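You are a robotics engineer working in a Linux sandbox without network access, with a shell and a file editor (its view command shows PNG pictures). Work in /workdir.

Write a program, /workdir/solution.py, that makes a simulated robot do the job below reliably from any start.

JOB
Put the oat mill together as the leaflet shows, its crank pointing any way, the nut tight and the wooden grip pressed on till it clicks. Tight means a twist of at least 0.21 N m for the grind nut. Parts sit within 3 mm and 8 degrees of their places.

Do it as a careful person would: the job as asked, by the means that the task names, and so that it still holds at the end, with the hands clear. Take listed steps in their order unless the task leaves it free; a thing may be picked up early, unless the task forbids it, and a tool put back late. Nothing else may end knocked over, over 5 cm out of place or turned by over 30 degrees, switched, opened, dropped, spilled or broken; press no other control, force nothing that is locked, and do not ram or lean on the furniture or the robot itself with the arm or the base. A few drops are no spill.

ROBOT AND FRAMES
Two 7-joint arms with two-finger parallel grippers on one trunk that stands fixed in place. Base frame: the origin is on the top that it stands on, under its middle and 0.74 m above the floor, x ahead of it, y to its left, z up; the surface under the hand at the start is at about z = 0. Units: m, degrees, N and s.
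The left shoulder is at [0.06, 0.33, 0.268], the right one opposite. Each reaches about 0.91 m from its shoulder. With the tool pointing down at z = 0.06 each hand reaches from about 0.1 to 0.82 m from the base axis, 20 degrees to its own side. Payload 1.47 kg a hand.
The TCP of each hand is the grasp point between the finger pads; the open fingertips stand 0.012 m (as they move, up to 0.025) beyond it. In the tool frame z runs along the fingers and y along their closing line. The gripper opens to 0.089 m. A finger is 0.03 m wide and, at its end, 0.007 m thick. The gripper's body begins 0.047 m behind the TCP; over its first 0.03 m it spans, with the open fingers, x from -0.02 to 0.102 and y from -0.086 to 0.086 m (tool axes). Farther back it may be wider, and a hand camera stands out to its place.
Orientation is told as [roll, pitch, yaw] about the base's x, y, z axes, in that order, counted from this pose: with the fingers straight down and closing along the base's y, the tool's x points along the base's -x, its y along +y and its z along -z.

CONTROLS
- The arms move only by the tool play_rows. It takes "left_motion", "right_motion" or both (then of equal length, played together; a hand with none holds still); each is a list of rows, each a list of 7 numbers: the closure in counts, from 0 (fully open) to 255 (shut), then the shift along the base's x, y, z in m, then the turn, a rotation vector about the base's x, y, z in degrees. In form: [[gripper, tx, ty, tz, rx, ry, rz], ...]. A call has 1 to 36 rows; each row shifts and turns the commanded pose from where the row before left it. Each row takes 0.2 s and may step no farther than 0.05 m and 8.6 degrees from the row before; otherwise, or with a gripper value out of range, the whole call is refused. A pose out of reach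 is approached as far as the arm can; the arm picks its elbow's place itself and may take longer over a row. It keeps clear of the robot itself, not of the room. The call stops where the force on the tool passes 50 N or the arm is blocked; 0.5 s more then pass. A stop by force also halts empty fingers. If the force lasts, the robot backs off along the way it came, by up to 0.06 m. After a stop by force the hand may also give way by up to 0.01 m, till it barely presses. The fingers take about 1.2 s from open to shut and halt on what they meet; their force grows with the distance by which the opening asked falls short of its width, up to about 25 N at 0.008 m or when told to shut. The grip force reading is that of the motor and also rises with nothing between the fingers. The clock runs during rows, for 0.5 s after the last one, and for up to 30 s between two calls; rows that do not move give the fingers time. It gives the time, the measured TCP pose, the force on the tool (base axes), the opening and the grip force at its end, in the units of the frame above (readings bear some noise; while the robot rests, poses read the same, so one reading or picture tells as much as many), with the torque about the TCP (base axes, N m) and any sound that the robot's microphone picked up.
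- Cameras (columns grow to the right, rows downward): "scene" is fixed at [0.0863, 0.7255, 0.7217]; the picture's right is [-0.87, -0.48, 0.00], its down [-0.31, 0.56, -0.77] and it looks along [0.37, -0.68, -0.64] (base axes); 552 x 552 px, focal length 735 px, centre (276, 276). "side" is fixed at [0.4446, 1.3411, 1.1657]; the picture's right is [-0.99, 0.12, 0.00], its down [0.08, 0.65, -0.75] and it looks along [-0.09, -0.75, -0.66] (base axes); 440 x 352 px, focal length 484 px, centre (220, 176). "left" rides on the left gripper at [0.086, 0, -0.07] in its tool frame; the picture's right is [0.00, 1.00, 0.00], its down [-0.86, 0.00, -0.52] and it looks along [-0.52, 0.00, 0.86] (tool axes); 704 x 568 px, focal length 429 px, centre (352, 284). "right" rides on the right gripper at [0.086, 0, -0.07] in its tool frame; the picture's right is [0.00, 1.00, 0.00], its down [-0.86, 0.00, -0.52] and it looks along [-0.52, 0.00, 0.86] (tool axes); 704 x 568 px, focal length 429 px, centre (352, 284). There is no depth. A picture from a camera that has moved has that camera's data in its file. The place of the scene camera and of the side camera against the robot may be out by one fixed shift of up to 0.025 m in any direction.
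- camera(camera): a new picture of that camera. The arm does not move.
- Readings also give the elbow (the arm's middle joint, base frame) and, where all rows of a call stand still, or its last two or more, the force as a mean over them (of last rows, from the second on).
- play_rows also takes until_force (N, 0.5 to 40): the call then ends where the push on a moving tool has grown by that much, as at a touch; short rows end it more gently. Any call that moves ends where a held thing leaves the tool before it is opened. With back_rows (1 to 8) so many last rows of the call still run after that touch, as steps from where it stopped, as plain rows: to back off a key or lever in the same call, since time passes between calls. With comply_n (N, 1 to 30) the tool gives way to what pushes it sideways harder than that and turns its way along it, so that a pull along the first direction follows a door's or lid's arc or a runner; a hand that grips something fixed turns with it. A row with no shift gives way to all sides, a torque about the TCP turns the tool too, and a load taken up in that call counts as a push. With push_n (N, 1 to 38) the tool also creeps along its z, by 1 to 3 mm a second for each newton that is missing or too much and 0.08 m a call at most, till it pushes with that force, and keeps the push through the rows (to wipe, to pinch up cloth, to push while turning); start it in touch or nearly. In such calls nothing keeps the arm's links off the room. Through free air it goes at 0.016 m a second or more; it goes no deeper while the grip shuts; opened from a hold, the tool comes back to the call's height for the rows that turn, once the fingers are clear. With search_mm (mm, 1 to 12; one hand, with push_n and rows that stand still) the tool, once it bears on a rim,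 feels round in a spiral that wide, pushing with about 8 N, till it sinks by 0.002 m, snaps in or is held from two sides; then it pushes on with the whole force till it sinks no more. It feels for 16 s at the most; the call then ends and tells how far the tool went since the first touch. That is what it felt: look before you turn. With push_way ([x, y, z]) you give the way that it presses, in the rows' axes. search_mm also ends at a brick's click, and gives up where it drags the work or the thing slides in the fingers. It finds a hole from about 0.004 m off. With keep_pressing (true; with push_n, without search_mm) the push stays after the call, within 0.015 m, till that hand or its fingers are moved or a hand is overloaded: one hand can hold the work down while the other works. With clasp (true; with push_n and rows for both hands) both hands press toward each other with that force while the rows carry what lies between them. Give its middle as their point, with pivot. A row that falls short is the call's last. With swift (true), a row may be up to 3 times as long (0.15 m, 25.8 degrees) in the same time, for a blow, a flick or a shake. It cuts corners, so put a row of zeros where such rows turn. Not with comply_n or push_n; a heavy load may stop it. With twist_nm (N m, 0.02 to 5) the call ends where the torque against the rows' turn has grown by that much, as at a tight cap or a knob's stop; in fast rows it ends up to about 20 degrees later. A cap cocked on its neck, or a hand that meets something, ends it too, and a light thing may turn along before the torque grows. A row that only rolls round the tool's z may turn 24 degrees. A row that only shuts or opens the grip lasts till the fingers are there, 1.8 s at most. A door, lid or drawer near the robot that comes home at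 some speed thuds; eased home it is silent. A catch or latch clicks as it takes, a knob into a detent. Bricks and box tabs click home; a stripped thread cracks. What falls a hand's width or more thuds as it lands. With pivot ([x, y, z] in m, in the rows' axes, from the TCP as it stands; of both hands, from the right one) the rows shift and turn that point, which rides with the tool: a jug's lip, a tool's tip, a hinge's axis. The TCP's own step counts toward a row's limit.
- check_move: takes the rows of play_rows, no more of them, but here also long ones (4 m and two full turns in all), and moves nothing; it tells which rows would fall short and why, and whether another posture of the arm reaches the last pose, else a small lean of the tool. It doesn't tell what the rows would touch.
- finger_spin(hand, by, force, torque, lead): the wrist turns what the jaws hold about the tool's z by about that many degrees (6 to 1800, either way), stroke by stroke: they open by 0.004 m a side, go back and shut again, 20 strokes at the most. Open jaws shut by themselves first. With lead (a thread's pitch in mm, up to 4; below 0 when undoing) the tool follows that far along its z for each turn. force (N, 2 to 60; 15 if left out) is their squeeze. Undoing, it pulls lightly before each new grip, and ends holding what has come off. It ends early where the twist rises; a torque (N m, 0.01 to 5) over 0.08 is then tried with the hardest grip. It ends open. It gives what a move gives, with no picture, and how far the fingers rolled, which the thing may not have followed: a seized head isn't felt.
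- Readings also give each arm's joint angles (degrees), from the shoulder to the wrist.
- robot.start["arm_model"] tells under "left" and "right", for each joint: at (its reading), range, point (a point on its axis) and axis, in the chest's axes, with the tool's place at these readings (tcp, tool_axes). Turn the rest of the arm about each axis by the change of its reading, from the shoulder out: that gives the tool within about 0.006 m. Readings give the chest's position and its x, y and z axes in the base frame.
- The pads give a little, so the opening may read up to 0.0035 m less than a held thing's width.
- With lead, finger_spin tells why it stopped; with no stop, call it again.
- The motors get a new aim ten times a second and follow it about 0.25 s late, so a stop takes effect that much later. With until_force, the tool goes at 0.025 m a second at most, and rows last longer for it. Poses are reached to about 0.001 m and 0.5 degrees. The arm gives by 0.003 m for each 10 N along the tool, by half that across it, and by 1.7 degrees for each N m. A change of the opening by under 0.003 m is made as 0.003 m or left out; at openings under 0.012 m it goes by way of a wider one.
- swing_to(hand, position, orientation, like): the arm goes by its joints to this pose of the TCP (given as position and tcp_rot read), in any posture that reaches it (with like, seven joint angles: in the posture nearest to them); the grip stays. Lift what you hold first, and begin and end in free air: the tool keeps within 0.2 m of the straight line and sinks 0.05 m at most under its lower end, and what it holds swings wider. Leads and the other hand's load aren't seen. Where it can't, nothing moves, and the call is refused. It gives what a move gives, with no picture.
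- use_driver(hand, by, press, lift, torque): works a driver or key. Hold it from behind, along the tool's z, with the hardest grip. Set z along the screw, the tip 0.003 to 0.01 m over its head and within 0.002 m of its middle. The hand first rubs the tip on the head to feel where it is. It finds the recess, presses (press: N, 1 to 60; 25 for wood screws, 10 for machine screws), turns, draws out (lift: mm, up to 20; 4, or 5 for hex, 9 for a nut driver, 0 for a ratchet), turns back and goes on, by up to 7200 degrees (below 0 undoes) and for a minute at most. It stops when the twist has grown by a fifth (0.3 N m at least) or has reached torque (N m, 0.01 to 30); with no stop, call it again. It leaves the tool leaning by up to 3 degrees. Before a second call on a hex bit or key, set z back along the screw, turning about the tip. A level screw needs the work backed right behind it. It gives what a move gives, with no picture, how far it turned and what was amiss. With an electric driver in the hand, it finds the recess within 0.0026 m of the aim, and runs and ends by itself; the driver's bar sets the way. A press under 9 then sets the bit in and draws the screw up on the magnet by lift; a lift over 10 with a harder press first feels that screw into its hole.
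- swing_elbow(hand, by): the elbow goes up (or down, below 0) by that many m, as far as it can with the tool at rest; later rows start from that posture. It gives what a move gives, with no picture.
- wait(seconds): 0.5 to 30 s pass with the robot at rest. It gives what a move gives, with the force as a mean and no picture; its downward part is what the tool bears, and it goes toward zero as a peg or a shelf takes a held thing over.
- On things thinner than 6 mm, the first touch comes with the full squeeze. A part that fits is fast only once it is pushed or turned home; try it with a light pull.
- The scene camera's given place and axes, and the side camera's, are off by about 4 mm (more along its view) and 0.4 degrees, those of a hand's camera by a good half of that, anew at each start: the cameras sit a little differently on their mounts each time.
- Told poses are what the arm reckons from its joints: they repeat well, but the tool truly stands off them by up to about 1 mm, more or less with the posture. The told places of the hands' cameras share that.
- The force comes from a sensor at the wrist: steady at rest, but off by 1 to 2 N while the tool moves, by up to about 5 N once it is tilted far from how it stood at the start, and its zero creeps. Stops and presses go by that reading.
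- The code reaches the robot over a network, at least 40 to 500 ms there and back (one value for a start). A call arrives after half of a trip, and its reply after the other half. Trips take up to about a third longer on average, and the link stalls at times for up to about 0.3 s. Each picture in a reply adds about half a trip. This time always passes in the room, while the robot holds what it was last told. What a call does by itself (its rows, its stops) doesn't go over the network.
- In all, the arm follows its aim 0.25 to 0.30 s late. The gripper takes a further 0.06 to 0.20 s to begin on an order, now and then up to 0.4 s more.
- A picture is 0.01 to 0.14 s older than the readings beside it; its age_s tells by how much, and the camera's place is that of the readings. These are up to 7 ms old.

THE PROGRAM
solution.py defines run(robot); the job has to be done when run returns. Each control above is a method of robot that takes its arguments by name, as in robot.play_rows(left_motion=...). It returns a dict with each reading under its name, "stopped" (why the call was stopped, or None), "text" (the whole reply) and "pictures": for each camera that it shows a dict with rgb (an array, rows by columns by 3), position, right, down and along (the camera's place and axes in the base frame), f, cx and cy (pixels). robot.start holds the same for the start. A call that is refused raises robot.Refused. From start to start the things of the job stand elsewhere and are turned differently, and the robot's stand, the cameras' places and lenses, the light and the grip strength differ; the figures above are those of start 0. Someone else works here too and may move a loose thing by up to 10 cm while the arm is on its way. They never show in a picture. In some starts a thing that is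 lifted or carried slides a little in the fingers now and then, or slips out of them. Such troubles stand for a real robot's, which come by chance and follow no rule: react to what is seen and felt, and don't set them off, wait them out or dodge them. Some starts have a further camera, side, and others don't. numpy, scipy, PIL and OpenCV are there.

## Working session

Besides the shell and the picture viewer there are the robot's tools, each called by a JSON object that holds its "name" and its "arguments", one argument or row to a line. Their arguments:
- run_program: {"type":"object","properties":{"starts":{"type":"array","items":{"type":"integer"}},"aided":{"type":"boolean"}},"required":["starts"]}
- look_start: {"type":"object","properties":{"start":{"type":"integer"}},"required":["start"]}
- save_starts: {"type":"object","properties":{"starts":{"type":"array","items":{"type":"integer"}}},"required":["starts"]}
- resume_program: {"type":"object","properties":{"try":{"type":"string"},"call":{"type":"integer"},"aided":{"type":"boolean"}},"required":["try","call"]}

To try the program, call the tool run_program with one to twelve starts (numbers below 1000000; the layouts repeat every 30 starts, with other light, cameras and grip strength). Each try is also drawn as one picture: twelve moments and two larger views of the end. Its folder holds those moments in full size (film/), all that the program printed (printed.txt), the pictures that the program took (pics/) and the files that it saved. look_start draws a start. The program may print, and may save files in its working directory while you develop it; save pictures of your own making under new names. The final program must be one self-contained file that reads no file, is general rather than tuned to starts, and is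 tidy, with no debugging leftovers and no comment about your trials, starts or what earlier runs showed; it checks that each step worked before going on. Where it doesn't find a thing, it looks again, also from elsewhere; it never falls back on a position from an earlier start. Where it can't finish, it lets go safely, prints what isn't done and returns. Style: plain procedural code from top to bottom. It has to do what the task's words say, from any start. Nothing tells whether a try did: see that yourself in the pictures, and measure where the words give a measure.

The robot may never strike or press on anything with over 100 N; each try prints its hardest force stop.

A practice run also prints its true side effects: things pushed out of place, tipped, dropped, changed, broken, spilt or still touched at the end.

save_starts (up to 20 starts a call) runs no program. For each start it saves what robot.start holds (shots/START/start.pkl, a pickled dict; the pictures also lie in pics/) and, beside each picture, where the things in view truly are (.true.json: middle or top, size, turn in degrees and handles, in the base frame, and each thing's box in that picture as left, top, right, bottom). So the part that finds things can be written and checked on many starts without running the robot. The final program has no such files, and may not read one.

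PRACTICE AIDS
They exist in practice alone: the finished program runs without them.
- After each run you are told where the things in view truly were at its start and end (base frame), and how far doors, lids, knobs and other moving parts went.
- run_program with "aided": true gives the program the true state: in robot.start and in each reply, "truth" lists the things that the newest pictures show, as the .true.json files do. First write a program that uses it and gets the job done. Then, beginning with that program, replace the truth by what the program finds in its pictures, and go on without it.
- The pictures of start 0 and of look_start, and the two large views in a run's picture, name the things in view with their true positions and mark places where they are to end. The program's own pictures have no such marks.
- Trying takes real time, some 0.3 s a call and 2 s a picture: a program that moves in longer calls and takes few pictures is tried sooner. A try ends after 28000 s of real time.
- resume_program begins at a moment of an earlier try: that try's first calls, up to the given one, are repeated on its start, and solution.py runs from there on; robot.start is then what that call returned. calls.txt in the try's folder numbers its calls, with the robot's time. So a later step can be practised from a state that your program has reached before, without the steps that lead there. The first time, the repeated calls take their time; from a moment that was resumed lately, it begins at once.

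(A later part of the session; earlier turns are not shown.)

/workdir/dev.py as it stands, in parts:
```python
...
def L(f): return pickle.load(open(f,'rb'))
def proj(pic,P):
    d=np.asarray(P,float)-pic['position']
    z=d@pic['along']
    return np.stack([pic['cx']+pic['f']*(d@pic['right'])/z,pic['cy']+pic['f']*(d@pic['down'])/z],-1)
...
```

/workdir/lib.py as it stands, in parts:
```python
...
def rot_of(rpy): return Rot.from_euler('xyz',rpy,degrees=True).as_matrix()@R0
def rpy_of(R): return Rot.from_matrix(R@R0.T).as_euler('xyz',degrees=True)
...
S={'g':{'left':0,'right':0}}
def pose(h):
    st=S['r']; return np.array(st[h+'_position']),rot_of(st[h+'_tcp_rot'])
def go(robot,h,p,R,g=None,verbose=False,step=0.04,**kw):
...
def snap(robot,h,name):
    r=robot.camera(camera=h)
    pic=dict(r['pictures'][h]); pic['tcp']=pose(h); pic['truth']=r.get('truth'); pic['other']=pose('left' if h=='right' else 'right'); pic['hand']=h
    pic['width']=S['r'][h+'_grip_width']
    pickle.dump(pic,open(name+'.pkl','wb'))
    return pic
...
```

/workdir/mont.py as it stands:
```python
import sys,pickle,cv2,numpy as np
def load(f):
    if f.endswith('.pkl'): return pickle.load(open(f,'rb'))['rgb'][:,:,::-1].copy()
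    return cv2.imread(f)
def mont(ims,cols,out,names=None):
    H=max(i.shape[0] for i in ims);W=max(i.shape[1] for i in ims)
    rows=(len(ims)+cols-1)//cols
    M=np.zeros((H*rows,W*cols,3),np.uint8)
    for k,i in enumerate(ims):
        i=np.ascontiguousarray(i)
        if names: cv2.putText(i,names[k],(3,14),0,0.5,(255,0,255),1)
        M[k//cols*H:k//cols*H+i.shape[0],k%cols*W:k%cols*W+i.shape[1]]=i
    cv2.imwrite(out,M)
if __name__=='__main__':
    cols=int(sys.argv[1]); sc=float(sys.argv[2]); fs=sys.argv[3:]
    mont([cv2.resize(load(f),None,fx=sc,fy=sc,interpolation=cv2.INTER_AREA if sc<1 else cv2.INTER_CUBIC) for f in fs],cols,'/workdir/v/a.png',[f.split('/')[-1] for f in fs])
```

View /workdir/v/a.png

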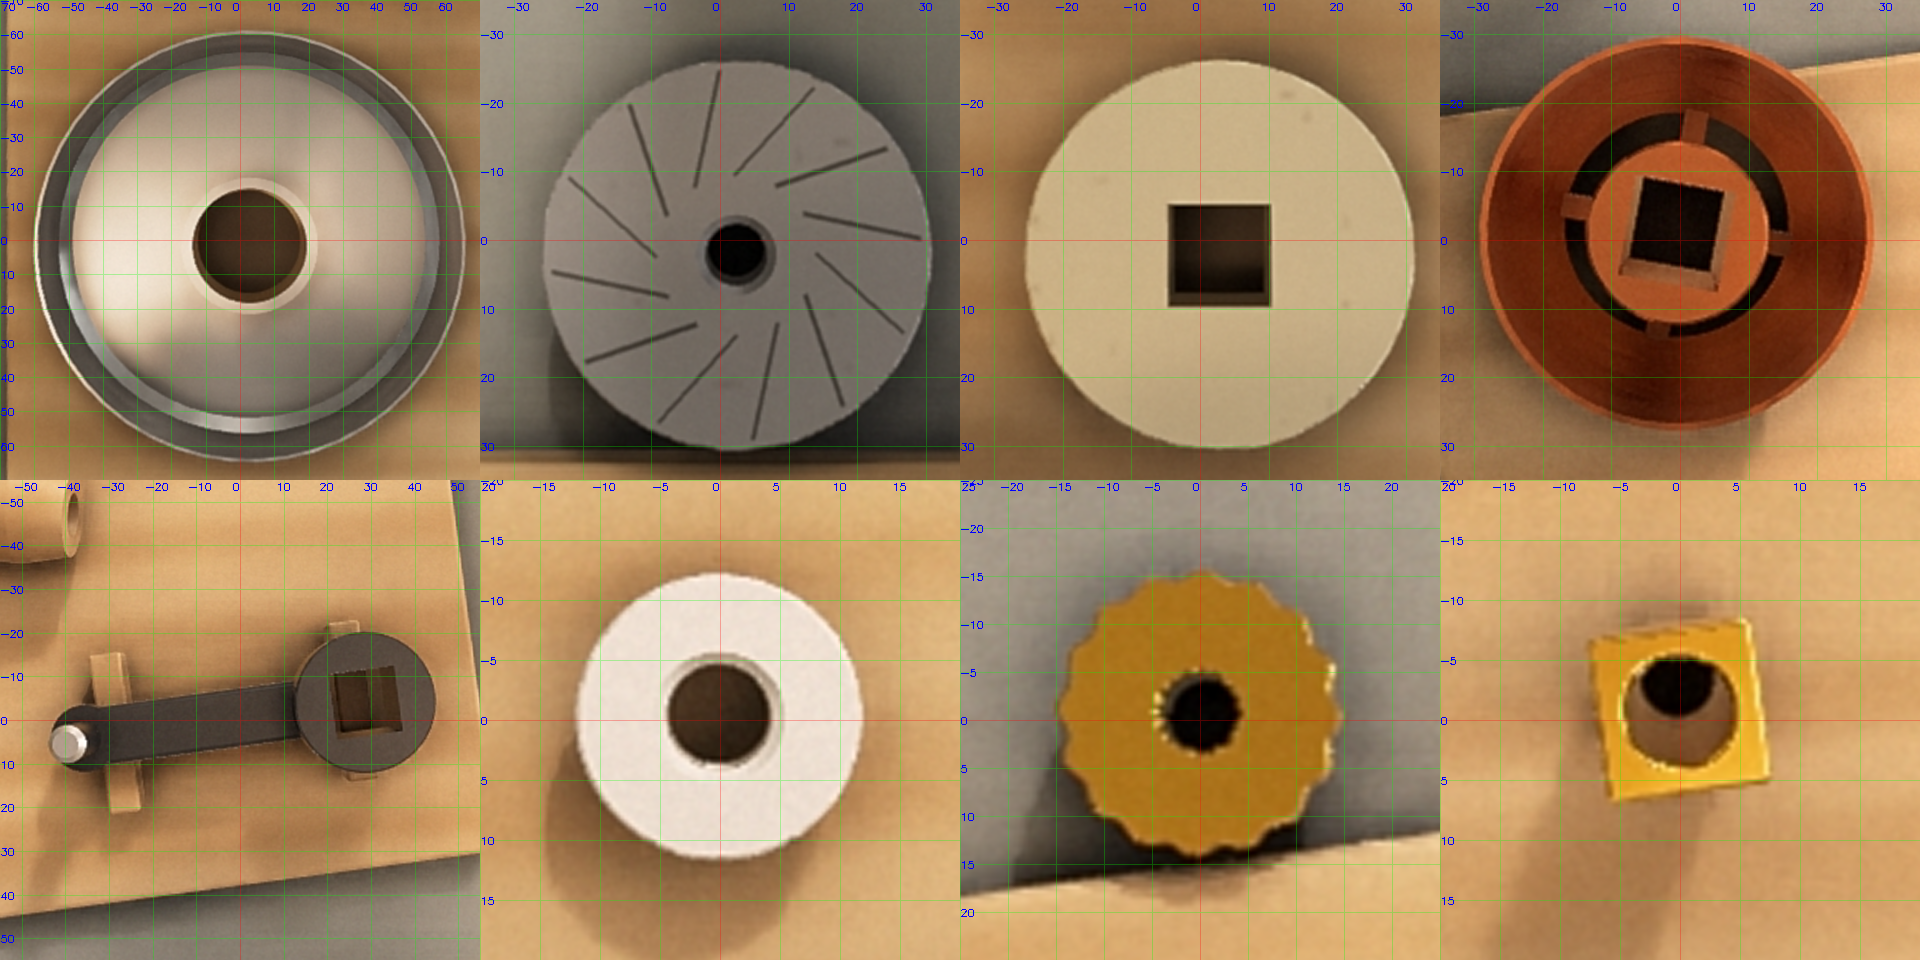

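```bash
cd /workdir; cat > kin.py <<'E'
import numpy as np, pickle
from scipy.spatial.transform import Rotation as Rot
def frames(m,q,chest=(0,0,0.268)):
    R=np.eye(3);t=np.zeros(3);out=[]
    for a,p,d in zip(m['axis'],m['point'],np.radians(np.array(q)-m['at'])):
        a=np.array(a)/np.linalg.norm(a);p=np.array(p)
        Rj=Rot.from_rotvec(a*d).as_matrix()
        out.append((R@p+t+chest,R@a))
        t=R@(p-Rj@p)+t;R=R@Rj
    return out,R@np.array(m['tcp'])+t+chest,R@np.array(m['tool_axes']).T
if __name__=='__main__':
    np.set_printoptions(precision=4,suppress=True)
    for s in (0,8):
      d=pickle.load(open(f'shots/{s}/start.pkl','rb'))
      for h in('left','right'):
        o,p,R=frames(d['arm_model'][h],np.zeros(7))
        print(h)
        for a in o: print(*a)
        print(p);print(R)
    m=d['arm_model']['right']
    for q in ([90.8, -45.3, -77.5, 126.9, -45.6, 74.8, -145.1],[85.5, -50.4, -59.1, 150.8, -41.5, 70.9, -122.2],[81.0, -46.9, -54.0, 148.4, -33.4, 73.4, -127.6],[72.4, -50.2, -45.1, 153.9, -34.0, 71.1, -126.8]):
        o,p,R=frames(m,q);print(o[3],p)
E
python3 kin.py; python3 -c "
from dev import *
from mont import mont
ims=[]
for s,c in ((1,'side'),(22,'side'),(7,'side'),(3,'scene'),(4,'scene'),(5,'scene')):
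    pic=L(f'shots/{s}/start.pkl')['pictures'][c]
    k=640/pic['rgb'].shape[1]
    im=cv2.resize(pic['rgb'][:,:,::-1],None,fx=k,fy=k,interpolation=cv2.INTER_CUBIC)
    def line(a,b,col):
        P=np.linspace(a,b,30); P=P[(P-pic['position'])@pic['along']>0.05]
        if len(P)>1: cv2.polylines(im,[(proj(pic,P)*k).astype(np.int32)],False,col,1)
    for z in np.arange(0,0.9,0.1):
        line((-0.1,0,z),(0.1,0,z),(0,0,255)); line((0,-0.05,z),(0,0.05,z),(0,255,0))
    line((0,0,0),(0,0,0.8),(255,0,0))
    for y in (-0.6,-0.65,-0.7,-0.75): line((-0.1,y,0),(0.8,y,0),(255,0,255))
    for x in (0.65,0.7,0.75,0.8): line((x,-0.7,0),(x,0.6,0),(255,255,0))
    ims.append(im)
mont(ims,3,'v/a.png')
"
```

```text
left
[0.06  0.33  0.268] [ 0.  0. -1.]
[0.06  0.33  0.268] [-0.  1.  0.]
[0.0601 0.33   0.561 ] [-0.0001 -0.     -1.    ]
[0.1125 0.33   0.561 ] [-0.  1.  0.]
[0.035  0.3299 0.9035] [-0.0001  0.0001 -1.    ]
[0.035  0.3299 0.9035] [-0.0001  1.      0.0001]
[-0.041   0.33    1.0005] [-0.      0.0001 -1.    ]
[-0.0409  0.33    1.1503]
[[-1.     -0.      0.    ]
 [ 0.     -1.     -0.0001]
 [ 0.     -0.0001  1.    ]]
right
[ 0.06  -0.33   0.268] [0. 0. 1.]
[ 0.06  -0.33   0.268] [-0.0001  1.      0.    ]
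[ 0.0599 -0.33    0.561 ] [-0.0001 -0.      1.    ]
[ 0.1125 -0.33    0.561 ] [ 0.  1. -0.]
[ 0.0349 -0.3299  0.9036] [-0.0001  0.0001  1.    ]
[ 0.0349 -0.3299  0.9036] [ 0.      1.     -0.0001]
[-0.0411 -0.3299  1.0006] [0. 0. 1.]
[-0.0411 -0.3299  1.1504]
[[-1.  0.  0.]
 [-0. -1.  0.]
 [ 0.  0.  1.]]
left
[0.06  0.33  0.268] [ 0.  0. -1.]
[0.06  0.33  0.268] [0.0001 1.     0.    ]
[0.06   0.33   0.5611] [-0.0001  0.     -1.    ]
[0.1126 0.33   0.561 ] [0.0001 1.     0.    ]
[0.035  0.33   0.9035] [-0.      0.0001 -1.    ]
[0.035  0.33   0.9035] [0.0002 1.     0.    ]
[-0.041   0.33    1.0006] [-0.0001 -0.     -1.    ]
[-0.0409  0.3299  1.1504]
[[-1.     -0.0001  0.0001]
 [ 0.0001 -1.      0.    ]
 [ 0.0001  0.      1.    ]]
right
[ 0.06  -0.33   0.268] [0. 0. 1.]
[ 0.06  -0.33   0.268] [0. 1. 0.]
[ 0.06   -0.33    0.5611] [0. 0. 1.]
[ 0.1126 -0.33    0.5611] [ 0.  1. -0.]
[ 0.0351 -0.33    0.9036] [0. 0. 1.]
[ 0.0351 -0.33    0.9036] [ 0.0001  1.     -0.    ]
[-0.0408 -0.33    1.0005] [0.     0.0001 1.    ]
[-0.0408 -0.3301  1.1503]
[[-1.      0.      0.    ]
 [ 0.0001 -1.      0.0001]
 [ 0.      0.0001  1.    ]]
(array([ 0.114 , -0.5296,  0.4822]), array([-0.226 ,  0.6837,  0.6939])) [ 0.4761 -0.3321  0.1809]
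(array([ 0.0885, -0.5415,  0.4756]), array([-0.469 ,  0.5856,  0.6611])) [ 0.3341 -0.2161  0.1528]
(array([ 0.0718, -0.5271,  0.4908]), array([-0.494 ,  0.638 ,  0.5907])) [ 0.3282 -0.2203  0.1737]
(array([ 0.0345, -0.5332,  0.4841]), array([-0.5357,  0.6457,  0.5442])) [ 0.3168 -0.2242  0.1807]
```

View /workdir/v/a.png

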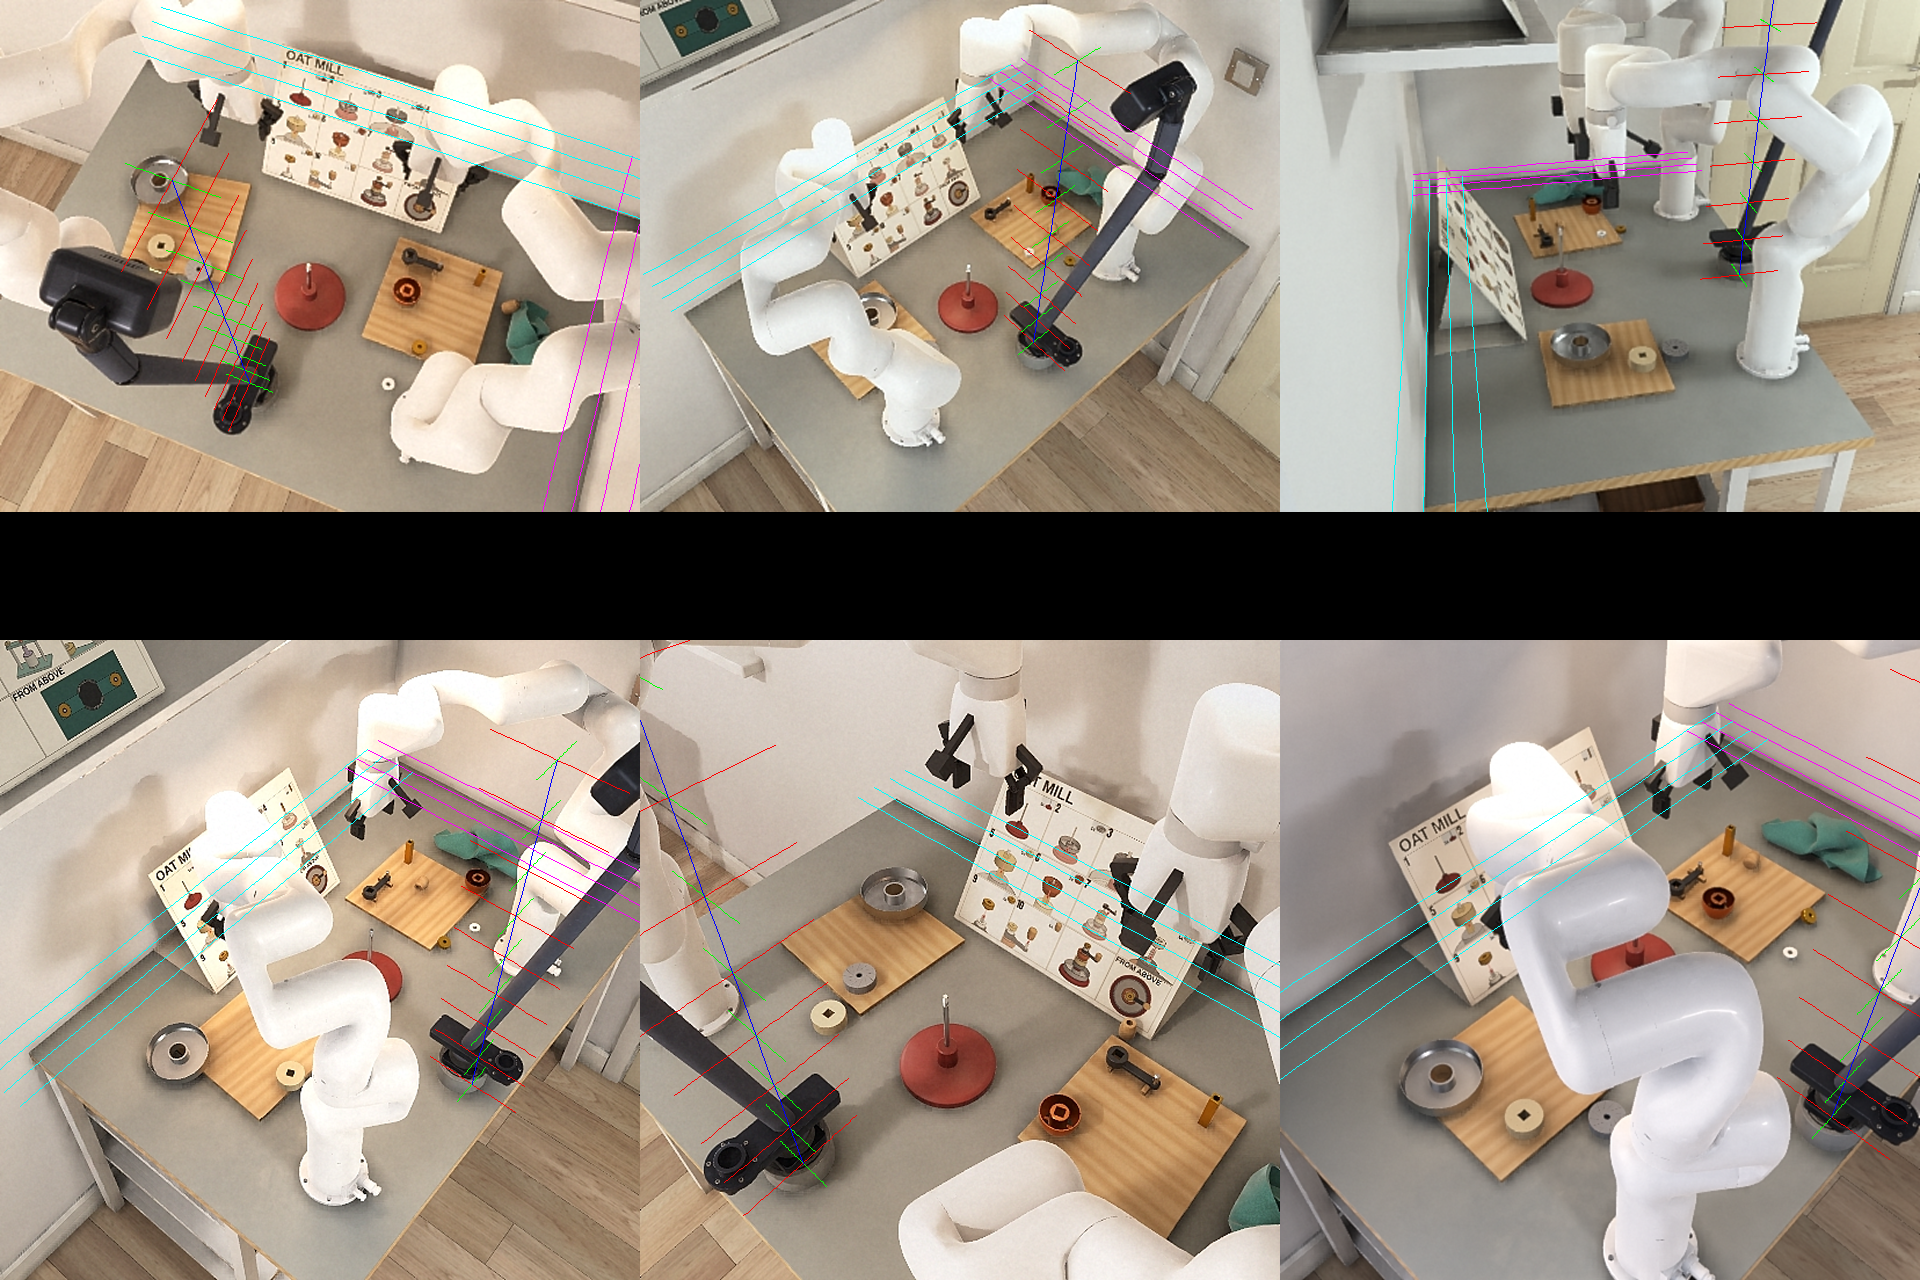

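```bash
cd /workdir; cat > arm.py <<'E'
import numpy as np
from scipy.spatial.transform import Rotation as Rot
def skew(a): return np.array([[0,-a[2],a[1]],[a[2],0,-a[0]],[-a[1],a[0],0]])
def fk(m,Q):
    Q=np.atleast_2d(Q);n=len(Q)
    R=np.tile(np.eye(3),(n,1,1));t=np.tile(np.array([0,0,0.268]),(n,1));P=[];A=[]
    D=np.radians(Q-np.array(m['at']))
    for j in range(7):
        a=np.array(m['axis'][j]);a=a/np.linalg.norm(a);p=np.array(m['point'][j]);K=skew(a)
        Rj=np.eye(3)+np.sin(D[:,j])[:,None,None]*K+(1-np.cos(D[:,j]))[:,None,None]*(K@K)
        w=R@p+t;P.append(w);A.append(R@a)
        R=R@Rj;t=w-R@p
    return np.stack(P,1),np.stack(A,1),R@np.array(m['tcp'])+t,R@np.array(m['tool_axes']).T
def ik(m,p,R,Q,free=(0,1,3,4,5,6),it=40):
    Q=np.array(Q,float);free=list(free)
    for _ in range(it):
        P,A,t,T=fk(m,Q)
        e=np.hstack([p-t,0.2*Rot.from_matrix(R@T.transpose(0,2,1)).as_rotvec()])
        J=np.concatenate([np.cross(A,t[:,None]-P),0.2*A],2)[:,free]
        d=(J@np.linalg.solve(J.transpose(0,2,1)@J+1e-4*np.eye(6),e[...,None]))[...,0]
        d*=np.minimum(1,0.5/(np.abs(d).max(1,keepdims=True)+1e-9))
        Q[:,free]+=np.degrees(d)
    return Q,np.linalg.norm(e,axis=1)
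E
cat > solution.py <<'E'
import sys; sys.path.insert(0,'/workdir')
from lib import *
from arm import *
import time
np.set_printoptions(precision=1,suppress=True)
def run(robot):
    S['r']=robot.start
    M=robot.start['arm_model']
    def swing(h,p,R,j3=0,j7=0):
        sg=1 if h=='right' else -1
        az=math.degrees(math.atan2(p[1]+sg*0.33,p[0]-0.06))
        Q,e=ik(M[h],np.array(p),R,[[sg*az-j3,-10,j3,130,0,60,j7]])
        t0=S['r']['t']
        try: r=robot.swing_to(hand=h,position=list(p),orientation=list(rpy_of(R)),like=list(Q[0]))
        except robot.Refused as x: print('refused',p,Q[0],x); return
        S['r']=r; print('swing',h,p,Q[0],e,r[h+'_joint angles'],r[h+'_position'],r[h+'_tcp_rot'],round(r['t']-t0,1),r['stopped'])
        return r
    def mv(h,p,R):
        q0=np.array(S['r'][h+'_joint angles']);p0,Ra=pose(h)
        r=go(robot,h,p,R)
        Q=q0[None]
        for s in np.linspace(0,1,12)[1:]:
            Q,e=ik(M[h],p0+(np.array(p)-p0)*s,Rot.from_rotvec(Rot.from_matrix(R@Ra.T).as_rotvec()*s).as_matrix()@Ra,Q,range(7),5)
        print('rows',h,p,np.array(r[h+'_joint angles']),'minnorm',Q[0],r[h+'_position'],r[h+'_tcp_rot'])
    r=swing('right',[0.38,-0.25,0.25],rot_of([0,25,180])); print(r['text'])
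    swing('left',[0.38,0.25,0.25],rot_of([0,25,180]))
    print(robot.check_move(left_motion=[[0,-0.3,0,-0.1,0,0,0]]))
    print(robot.check_move(left_motion=[[0,0,0,-0.1,0,0,0]]))
    snap(robot,'left','l0');snap(robot,'right','r0')
    mv('right',[0.38,-0.25,0.1],rot_of([0,25,180]))
    mv('right',[0.38,-0.25,0.25],rot_of([0,25,180]))
    mv('right',[0.35,-0.0,0.25],rot_of([0,25,225]))
    mv('right',[0.38,-0.4,0.25],rot_of([0,25,160]))
    mv('right',[0.28,-0.25,0.15],rot_of([0,25,180]))
    mv('right',[0.24,-0.25,0.15],rot_of([0,25,270]))
    mv('right',[0.38,-0.25,0.25],rot_of([0,25,180]))
    swing('right',[0.38,-0.25,0.25],rot_of([0,25,180]),30)
    mv('right',[0.38,-0.25,0.1],rot_of([0,25,180]))
    mv('right',[0.38,-0.25,0.25],rot_of([0,25,180]))
    mv('left',[0.38,0.25,0.1],rot_of([0,25,180]))
    mv('left',[0.38,0.25,0.25],rot_of([0,25,180]))
    mv('left',[0.35,0.0,0.25],rot_of([0,25,135]))
    mv('left',[0.28,0.25,0.15],rot_of([0,25,180]))
    mv('left',[0.2,0.25,0.15],rot_of([0,25,90]))
    swing('left',[0.14,0.22,0.12],rot_of([0,25,-54+90]),0,90)
    snap(robot,'scene','s0') if 0 else robot.camera(camera='side')
    mv('left',[0.14,0.22,0.05],rot_of([0,25,-54+90]))
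    robot.camera(camera='side')
    mv('left',[0.14,0.22,0.12],rot_of([0,25,-54+90]))
    mv('left',[0.12,0.25,0.12],rot_of([0,0,-54+90]))
    robot.camera(camera='side')
    mv('left',[0.12,0.25,0.04],rot_of([0,0,-54+90]))
    robot.camera(camera='side')
E
```

```text
(no output)
```

{"name": "run_program", "arguments": {
  "starts": [24],
  "aided": true
}}

```text
start 24: the program ran to its end; ended at 39 s after 30 calls; force stops 0; side effects: pressed on panel door with the arm or base; picture: runs/005_start24/film.png
truly, at the start (base frame, m): mill stand middle [0.404, 0.142, 0.085], turned -107.0 degrees; flour pan middle [0.484, 0.431, 0.023], turned -166.0 degrees; grey bed stone middle [0.323, 0.305, 0.019], turned -90.0 degrees; square drive sleeve middle [0.468, -0.245, 0.044], turned -90.0 degrees; beige runner stone middle [0.24, 0.329, 0.011], turned 29.0 degrees; copper hopper middle [0.394, -0.146, 0.026], turned -116.0 degrees; black crank middle [0.468, -0.124, 0.033], turned -90.0 degrees; white collar middle [0.161, -0.128, 0.005], turned -118.0 degrees; grind nut middle [0.234, -0.194, 0.008], turned 23.0 degrees; wooden grip middle [0.42, -0.281, 0.023], turned 134.0 degrees; parts board middle [0.393, 0.375, 0.005], turned -90.0 degrees; oat mill leaflet middle [0.633, 0.095, 0.133], turned -91.0 degrees; parts board middle [0.393, -0.175, 0.013], turned -90.0 degrees
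truly, at the end (base frame, m): mill stand middle [0.404, 0.142, 0.085], turned -107.0 degrees; flour pan middle [0.484, 0.431, 0.023], turned -166.0 degrees; grey bed stone middle [0.323, 0.305, 0.019], turned -90.0 degrees; square drive sleeve middle [0.468, -0.245, 0.044], turned -90.0 degrees; beige runner stone middle [0.24, 0.329, 0.011], turned 29.0 degrees; copper hopper middle [0.394, -0.146, 0.026], turned -116.0 degrees; black crank middle [0.468, -0.124, 0.033], turned -90.0 degrees; white collar middle [0.161, -0.128, 0.005], turned -118.0 degrees; grind nut middle [0.234, -0.194, 0.008], turned 23.0 degrees; wooden grip middle [0.42, -0.281, 0.023], turned 134.0 degrees; parts board middle [0.393, 0.375, 0.005], turned -90.0 degrees; parts board middle [0.393, -0.175, 0.013], turned -90.0 degrees; teal washcloth middle [0.355, -0.38, 0.023], its own corners [[0.35, -0.389, 0.003], [0.463, -0.402, 0.005], [0.404, -0.433, 0.036], [0.226, -0.407, 0.003]], 26% lying open; oat mill leaflet middle [0.633, 0.095, 0.133], turned -91.0 degrees
orm [-10.5 -27.3  42.6 173.2  41.1   7.7  -7.6] [0.3801, -0.2502, 0.0998] [0.0, 24.8, -179.9]
rows right [0.38, -0.25, 0.25] [-14.4 -56.   29.6 160.   27.8  48.7  -5.5] minnorm [-14.2 -55.5  29.5 159.8  27.3  48.6  -5.1] [0.3796, -0.2509, 0.2503] [-0.1, 25.2, 179.9]
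rows left [0.38, 0.25, 0.1] [  4.4 -24.9  10.  175.  -18.    5.6  31.8] minnorm [  4.3 -24.9   9.9 175.  -18.8   5.6  32.5] [0.3802, 0.2498, 0.1002] [0.1, 25.0, 179.9]
rows left [0.38, 0.25, 0.25] [ 17.  -49.1   0.7 161.1  -9.5  44.4  22.8] minnorm [ 17.2 -48.9   0.6 160.8  -9.9  44.6  23.3] [0.3794, 0.2504, 0.2492] [0.2, 25.0, 180.0]
rows left [0.35, 0.0, 0.25] [ 42.8 -22.8   6.4 144.9   0.6  32.6   3.8] minnorm [ 44.3 -22.8   4.8 144.9   0.2  32.9   4. ] [0.3509, -0.0009, 0.2504] [-0.3, 25.3, 135.0]
rows left [0.28, 0.25, 0.15] [ 69.6 -97.6 -43.5 181.2 -66.3  87.7  69.6] minnorm [ 25.2 -81.5   9.5 186.9  -2.8  52.3  29.7] [0.28, 0.2502, 0.1505] [0.6, 24.7, -179.7]
left go [0.2 0.2 0.1] [ 0. 25. 90.] err 0.0742 82.6 None [80.6, -115.9, -48.8, 181.0, -72.8, 106.5, 65.2]
rows left [0.2, 0.25, 0.15] [  80.6 -115.9  -48.8  181.   -72.8  106.5   65.2] minnorm [  58.9 -137.6  -64.3  176.4  -51.7  117.4  -25.7] [0.2742, 0.2494, 0.1516] [0.1, 24.3, 172.6]
refused [0.14, 0.22, 0.12] [ 17.8 -65.6   0.  180.1  20.2  81.4 228. ] it found no way there; nothing moved
left go [0.1 0.2 0.1] [ 0. 25. 36.] err 0.1702 135.6 None [80.4, -116.2, -49.0, 181.1, -72.7, 106.4, 64.2]
rows left [0.14, 0.22, 0.05] [  80.4 -116.2  -49.   181.1  -72.7  106.4   64.2] minnorm [  46.8 -139.1 -118.3  179.2  -81.9  136.1  -70.4] [0.2735, 0.2482, 0.1517] [0.0, 24.3, 171.6]
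left go [0.1 0.2 0.1] [ 0. 25. 36.] err 0.1395 134.1 None [79.7, -115.6, -48.4, 181.1, -71.8, 105.4, 62.2]
rows left [0.14, 0.22, 0.12] [  79.7 -115.6  -48.4  181.1  -71.8  105.4   62.2] minnorm [  88.3 -147.2  -75.9  171.6  -55.1  134.5  -44.2] [0.2726, 0.2483, 0.1527] [-0.4, 24.1, 169.9]
left go [0.1 0.2 0.1] [ 0.  0. 36.] err 0.153 130.6 None [78.4, -116.0, -48.6, 181.0, -70.4, 104.7, 57.1]
rows left [0.12, 0.25, 0.12] [  78.4 -116.   -48.6  181.   -70.4  104.7   57.1] minnorm [ 106.4 -130.5  -43.9  181.9  -42.8  129.1  -35.9] [0.2695, 0.2471, 0.1526] [-1.0, 23.3, 165.3]
left go [0.1 0.2 0. ] [ 0.  0. 36.] err 0.1857 129.1 None [78.5, -116.2, -48.3, 181.1, -69.9, 104.9, 55.7]
rows left [0.12, 0.25, 0.04] [  78.5 -116.2  -48.3  181.1  -69.9  104.9   55.7] minnorm [  26.9 -109.9 -112.5  205.7  -99.6  119.5  -90.2] [0.2677, 0.2465, 0.1525] [-1.5, 23.1, 163.7]
```

```bash
cd /workdir; head -c 4500 runs/005_start24/printed.txt
```

```text
swing right [0.38, -0.25, 0.25] [ 17.8 -48.8   0.  160.8 -10.6  44.6  23.9] [0.] [16.7, -49.0, 1.1, 160.9, -9.6, 44.4, 23.1] [0.38, -0.25, 0.2499] [0.1, 25.1, 180.0] 4.1 None
t: 4.1
left_position: [0.4698, 0.3395, 0.2522]
left_tcp_rot: [-0.1, 0.1, 0.0]
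left_force: [0.0, -0.1, 0.1]
left_torque: [0.01, 0.0, 0.0]
left_grip_width: 0.0888
left_grip_force: 0.1
left_joint angles: [67.4, -26.9, -59.4, 124.8, -24.2, 71.5, -160.9]
left_elbow: [0.0601, 0.4479, 0.5409]
right_position: [0.38, -0.25, 0.2499]
right_tcp_rot: [0.1, 25.1, 180.0]
right_force: [-0.4, -0.5, -0.4]
right_torque: [0.08, -0.09, 0.04]
right_grip_width: 0.0888
right_grip_force: 0.0
right_joint angles: [16.7, -49.0, 1.1, 160.9, -9.6, 44.4, 23.1]
right_elbow: [-0.1191, -0.383, 0.5]
chest position: [0.0001, -0.0001, 0.2681]
chest axes: [[1.0, 0.0, 0.0], [0.0, 1.0, 0.0], [0.0, 0.0, 1.0]]
swing left [0.38, 0.25, 0.25] [ 17.9 -48.9   0.  160.8 -10.6  44.7  23.9] [0.] [17.2, -48.6, 0.6, 160.6, -9.7, 44.7, 23.0] [0.3801, 0.2499, 0.2497] [0.0, 24.7, 179.9] 4.4 None
{'stopped': None, 'text': "left hand would fall short: row 1 (row 1: the arm would meet the robot's body; short by 0.124 m and 0.0 degrees; no clear posture reaches the last pose from here)", 'left hand would fall short': "row 1 (row 1: the arm would meet the robot's body; short by 0.124 m and 0.0 degrees; no clear posture reaches the last pose from here)", 'truth': [{'name': 'mill stand', 'centre': [0.404, 0.142, 0.085], 'size': [0.148, 0.148, 0.17], 'yaw': -107.0, 'tilt': 0, 'foot_top_z': [0.0, 0.17]}, {'name': 'flour pan', 'centre': [0.484, 0.431, 0.023], 'size': [0.124, 0.124, 0.026], 'yaw': -166.0, 'tilt': 0, 'foot_top_z': [0.01, 0.036]}, {'name': 'grey bed stone', 'centre': [0.323, 0.305, 0.019], 'size': [0.056, 0.056, 0.018], 'yaw': -90.0, 'tilt': 0, 'foot_top_z': [0.01, 0.028]}, {'name': 'square drive sleeve', 'centre': [0.468, -0.245, 0.044], 'size': [0.014, 0.014, 0.067], 'yaw': -90.0, 'tilt': 0, 'foot_top_z': [0.01, 0.077]}, {'name': 'beige runner stone', 'centre': [0.24, 0.329, 0.011], 'size': [0.056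, 0.056, 0.022], 'yaw': 29.0, 'tilt': 0, 'foot_top_z': [0.0, 0.022]}, {'name': 'copper hopper', 'centre': [0.394, -0.146, 0.026], 'size': [0.058, 0.058, 0.032], 'yaw': -116.0, 'tilt': 0, 'foot_top_z': [0.01, 0.042]}, {'name': 'black crank', 'centre': [0.468, -0.124, 0.033], 'size': [0.09, 0.032, 0.025], 'yaw': -90.0, 'tilt': 0, 'foot_top_z': [0.02, 0.045]}, {'name': 'white collar', 'centre': [0.161, -0.128, 0.005], 'size': [0.024, 0.024, 0.009], 'yaw': -118.0, 'tilt': 0, 'foot_top_z': [0.0, 0.009]}, {'name': 'grind nut', 'centre': [0.234, -0.194, 0.008], 'size': [0.03, 0.03, 0.015], 'yaw': 23.0, 'tilt': 0, 'foot_top_z': [0.0, 0.015]}, {'name': 'wooden grip', 'centre': [0.42, -0.281, 0.023], 'size': [0.026, 0.026, 0.032], 'yaw': 134.0, 'tilt': 90, 'foot_top_z': [0.01, 0.036]}, {'name': 'parts board', 'centre': [0.393, -0.175, 0.013], 'size': [0.23, 0.24, 0.026], 'yaw': -90.0, 'tilt': 0, 'foot_top_z': [0.0, 0.026]}, {'name': 'teal washcloth', 'centre': [0.355, -0.38, 0.023], 'corners': [[0.46, -0.344, 0.028], [0.237, -0.362, 0.011], [0.226, -0.407, 0.003], [0.463, -0.402, 0.005]], 'top_z': 0.061, 'own_corners': [[0.35, -0.389, 0.003], [0.463, -0.402, 0.005], [0.404, -0.433, 0.036], [0.226, -0.407, 0.003]], 'lies_open': 0.26}, {'name': 'parts board', 'centre': [0.393, 0.375, 0.005], 'size': [0.23, 0.24, 0.01], 'yaw': -90.0, 'tilt': 0, 'foot_top_z': [0.0, 0.01]}, {'name': 'oat mill leaflet', 'centre': [0.633, 0.095, 0.133], 'size': [0.42, 0.193, 0.265], 'yaw': -91.0, 'tilt': 0, 'foot_top_z': [0.0, 0.265]}], 'pictures': {}}
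{'stopped': None, 'text': 'every row is in reach', 'every row is in reach': '', 'truth': [{'name': 'mill stand', 'centre': [0.404, 0.142, 0.085], 'size': [0.148, 0.148, 0.17], 'yaw': -107.0, 'tilt': 0, 'foot_top_z': [0.0, 0.17]}, {'name': 'flour pan', 'centre': [0.484, 0.431, 0.023], 'size': [0.124, 0.124, 0.026], 'yaw': -166.0, 'tilt': 0, 'foot_top_z': [0.01, 0.036]}, {'name': 'grey bed stone', 'centre': [0.323, 0.305, 0.019], 'size': [0.056, 0.056, 0.018], 'yaw': -90.0, 'tilt': 0, 'foot_top_z': [0.01, 0.028]}, {'name': 'square drive sleeve', 'centre': [0.468, -0.245, 0.044], 'size': [0.014, 0.014, 0.067], 'yaw': -90.0, 'tilt': 0, 'foot_top_z': [0.01, 0.077]}, {'name': 'beige runner stone', 'centre': [0.24, 0.329, 0.011], 'size': [0.056, 0.056, 0.022], 'yaw': 29.0, 'tilt': 0, 'foot_top_z': [0.0, 0.022]}, {'name': 'copper hopper', 'centre': [0.394, -0.146, 0.026], 'size': [0.058, 0.058,
```

View /workdir/runs/005_start24/film.png

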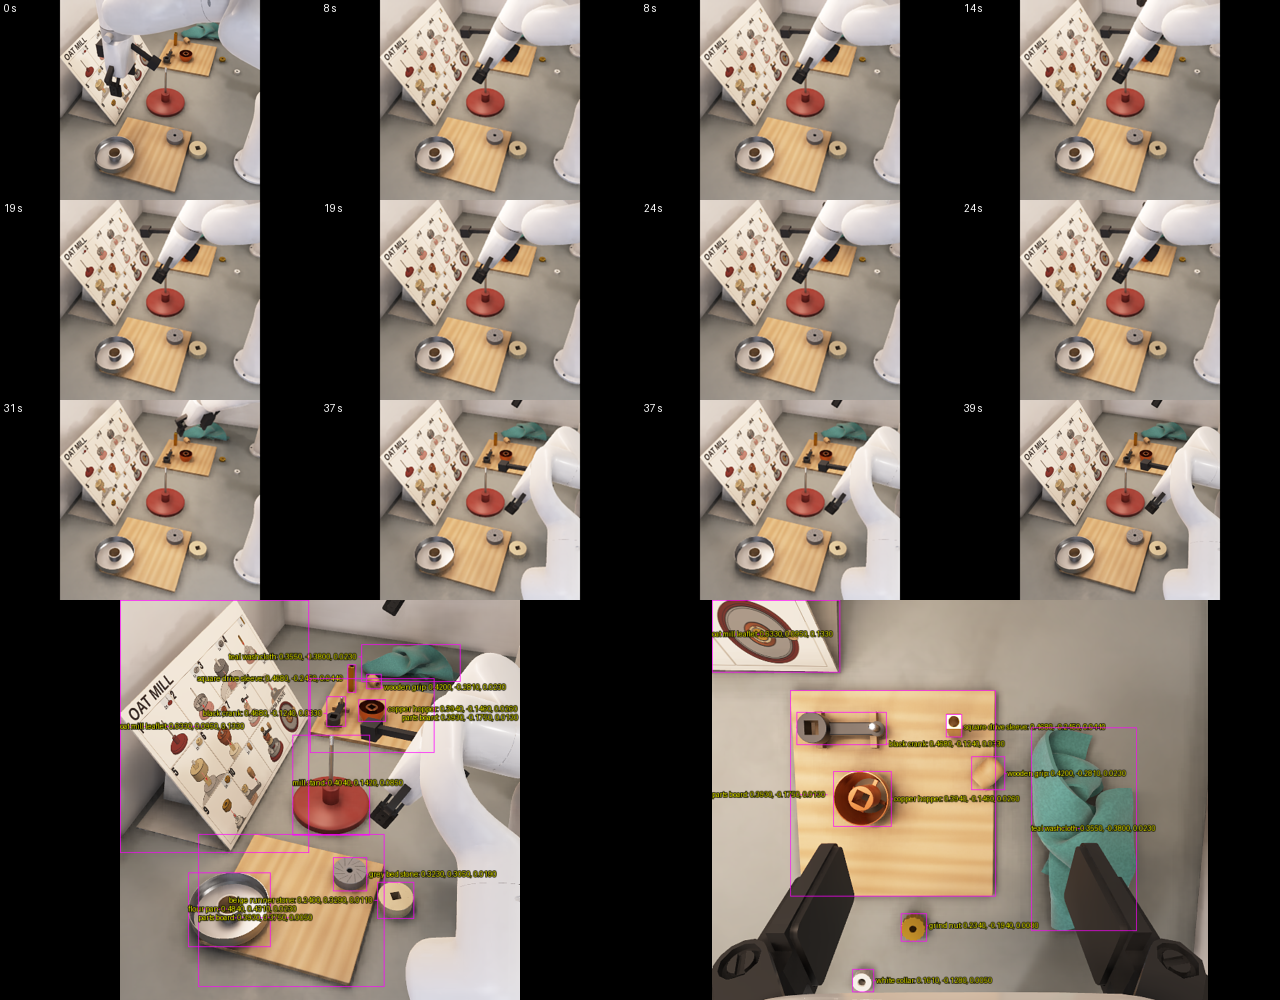

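```bash
cd /workdir; cat > ov_arm.py <<'E'
from dev import *
from arm import *
from mont import mont
def spheres(m,q,sg):
    P,A,t,T=fk(m,q);P,A,t,T=P[0],A[0],t[0],T[0]
    up=A[2]*sg; fo=A[4]*sg
    out=[]
    def cap(a,b,r,n=3):
        for s in np.linspace(0,1,n): out.append((a+(b-a)*s,r))
    cap(P[0]*[1,1,0.2],P[0],0.05,4)
    cap(P[1]+0.07*A[1]*sg,P[1]+0.07*A[1]*sg+0.08*up,0.048,2)
    cap(P[1]+0.14*up,P[2]-0.07*up,0.048,2)
    cap(P[3]+0.025*A[3]*sg,P[3]-0.07*A[3]*sg,0.048,2)
    cap(P[4]-0.29*fo-0.06*A[3]*sg,P[4]-0.22*fo,0.045,2)
    cap(P[4]-0.17*fo,P[4]-0.12*fo,0.042,2)
    cap(P[4]-0.07*fo+0.06*A[5]*sg,P[4]+0.06*A[5]*sg,0.035,2)
    cap(P[4],P[6]-0.11*T[:,2],0.04,2)
    cap(P[6]-0.05*T[:,2],P[6],0.04,2)
    return out
ims=[]
for s,c in ((5,'scene'),(3,'scene'),(24,'side'),(7,'side'),(22,'side'),(1,'side')):
    d=L(f'shots/{s}/start.pkl');pic=d['pictures'][c]
    k=640/pic['rgb'].shape[1]
    im=cv2.resize(pic['rgb'][:,:,::-1],None,fx=k,fy=k,interpolation=cv2.INTER_CUBIC)
    for h,sg in(('left',-1),('right',1)):
        for p,r in spheres(d['arm_model'][h],d[h+'_joint angles'],sg):
            z=(p-pic['position'])@pic['along']
            if z>0.1: cv2.circle(im,tuple((proj(pic,p)*k).astype(int)),int(r/z*pic['f']*k),(0,0,255) if sg<0 else (255,0,0),1)
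    ims.append(im)
mont(ims,3,'v/a.png')
pic=L('shots/7/start.pkl')['pictures']['side'];k=640/440
def ray(u,v): return pic['along']+(u/k-pic['cx'])/pic['f']*pic['right']+(v/k-pic['cy'])/pic['f']*pic['down']
r=ray(38,72);a=pic['position']+r*(0.76-pic['position'][0])/r[0];print(a)
r=ray(280,62);print(pic['position']+r*(a[1]-pic['position'][1])/r[1])
E
python3 ov_arm.py
```

```text
[0.76       0.60566489 0.73208834]
[0.51220583 0.60566489 0.72824361]
```

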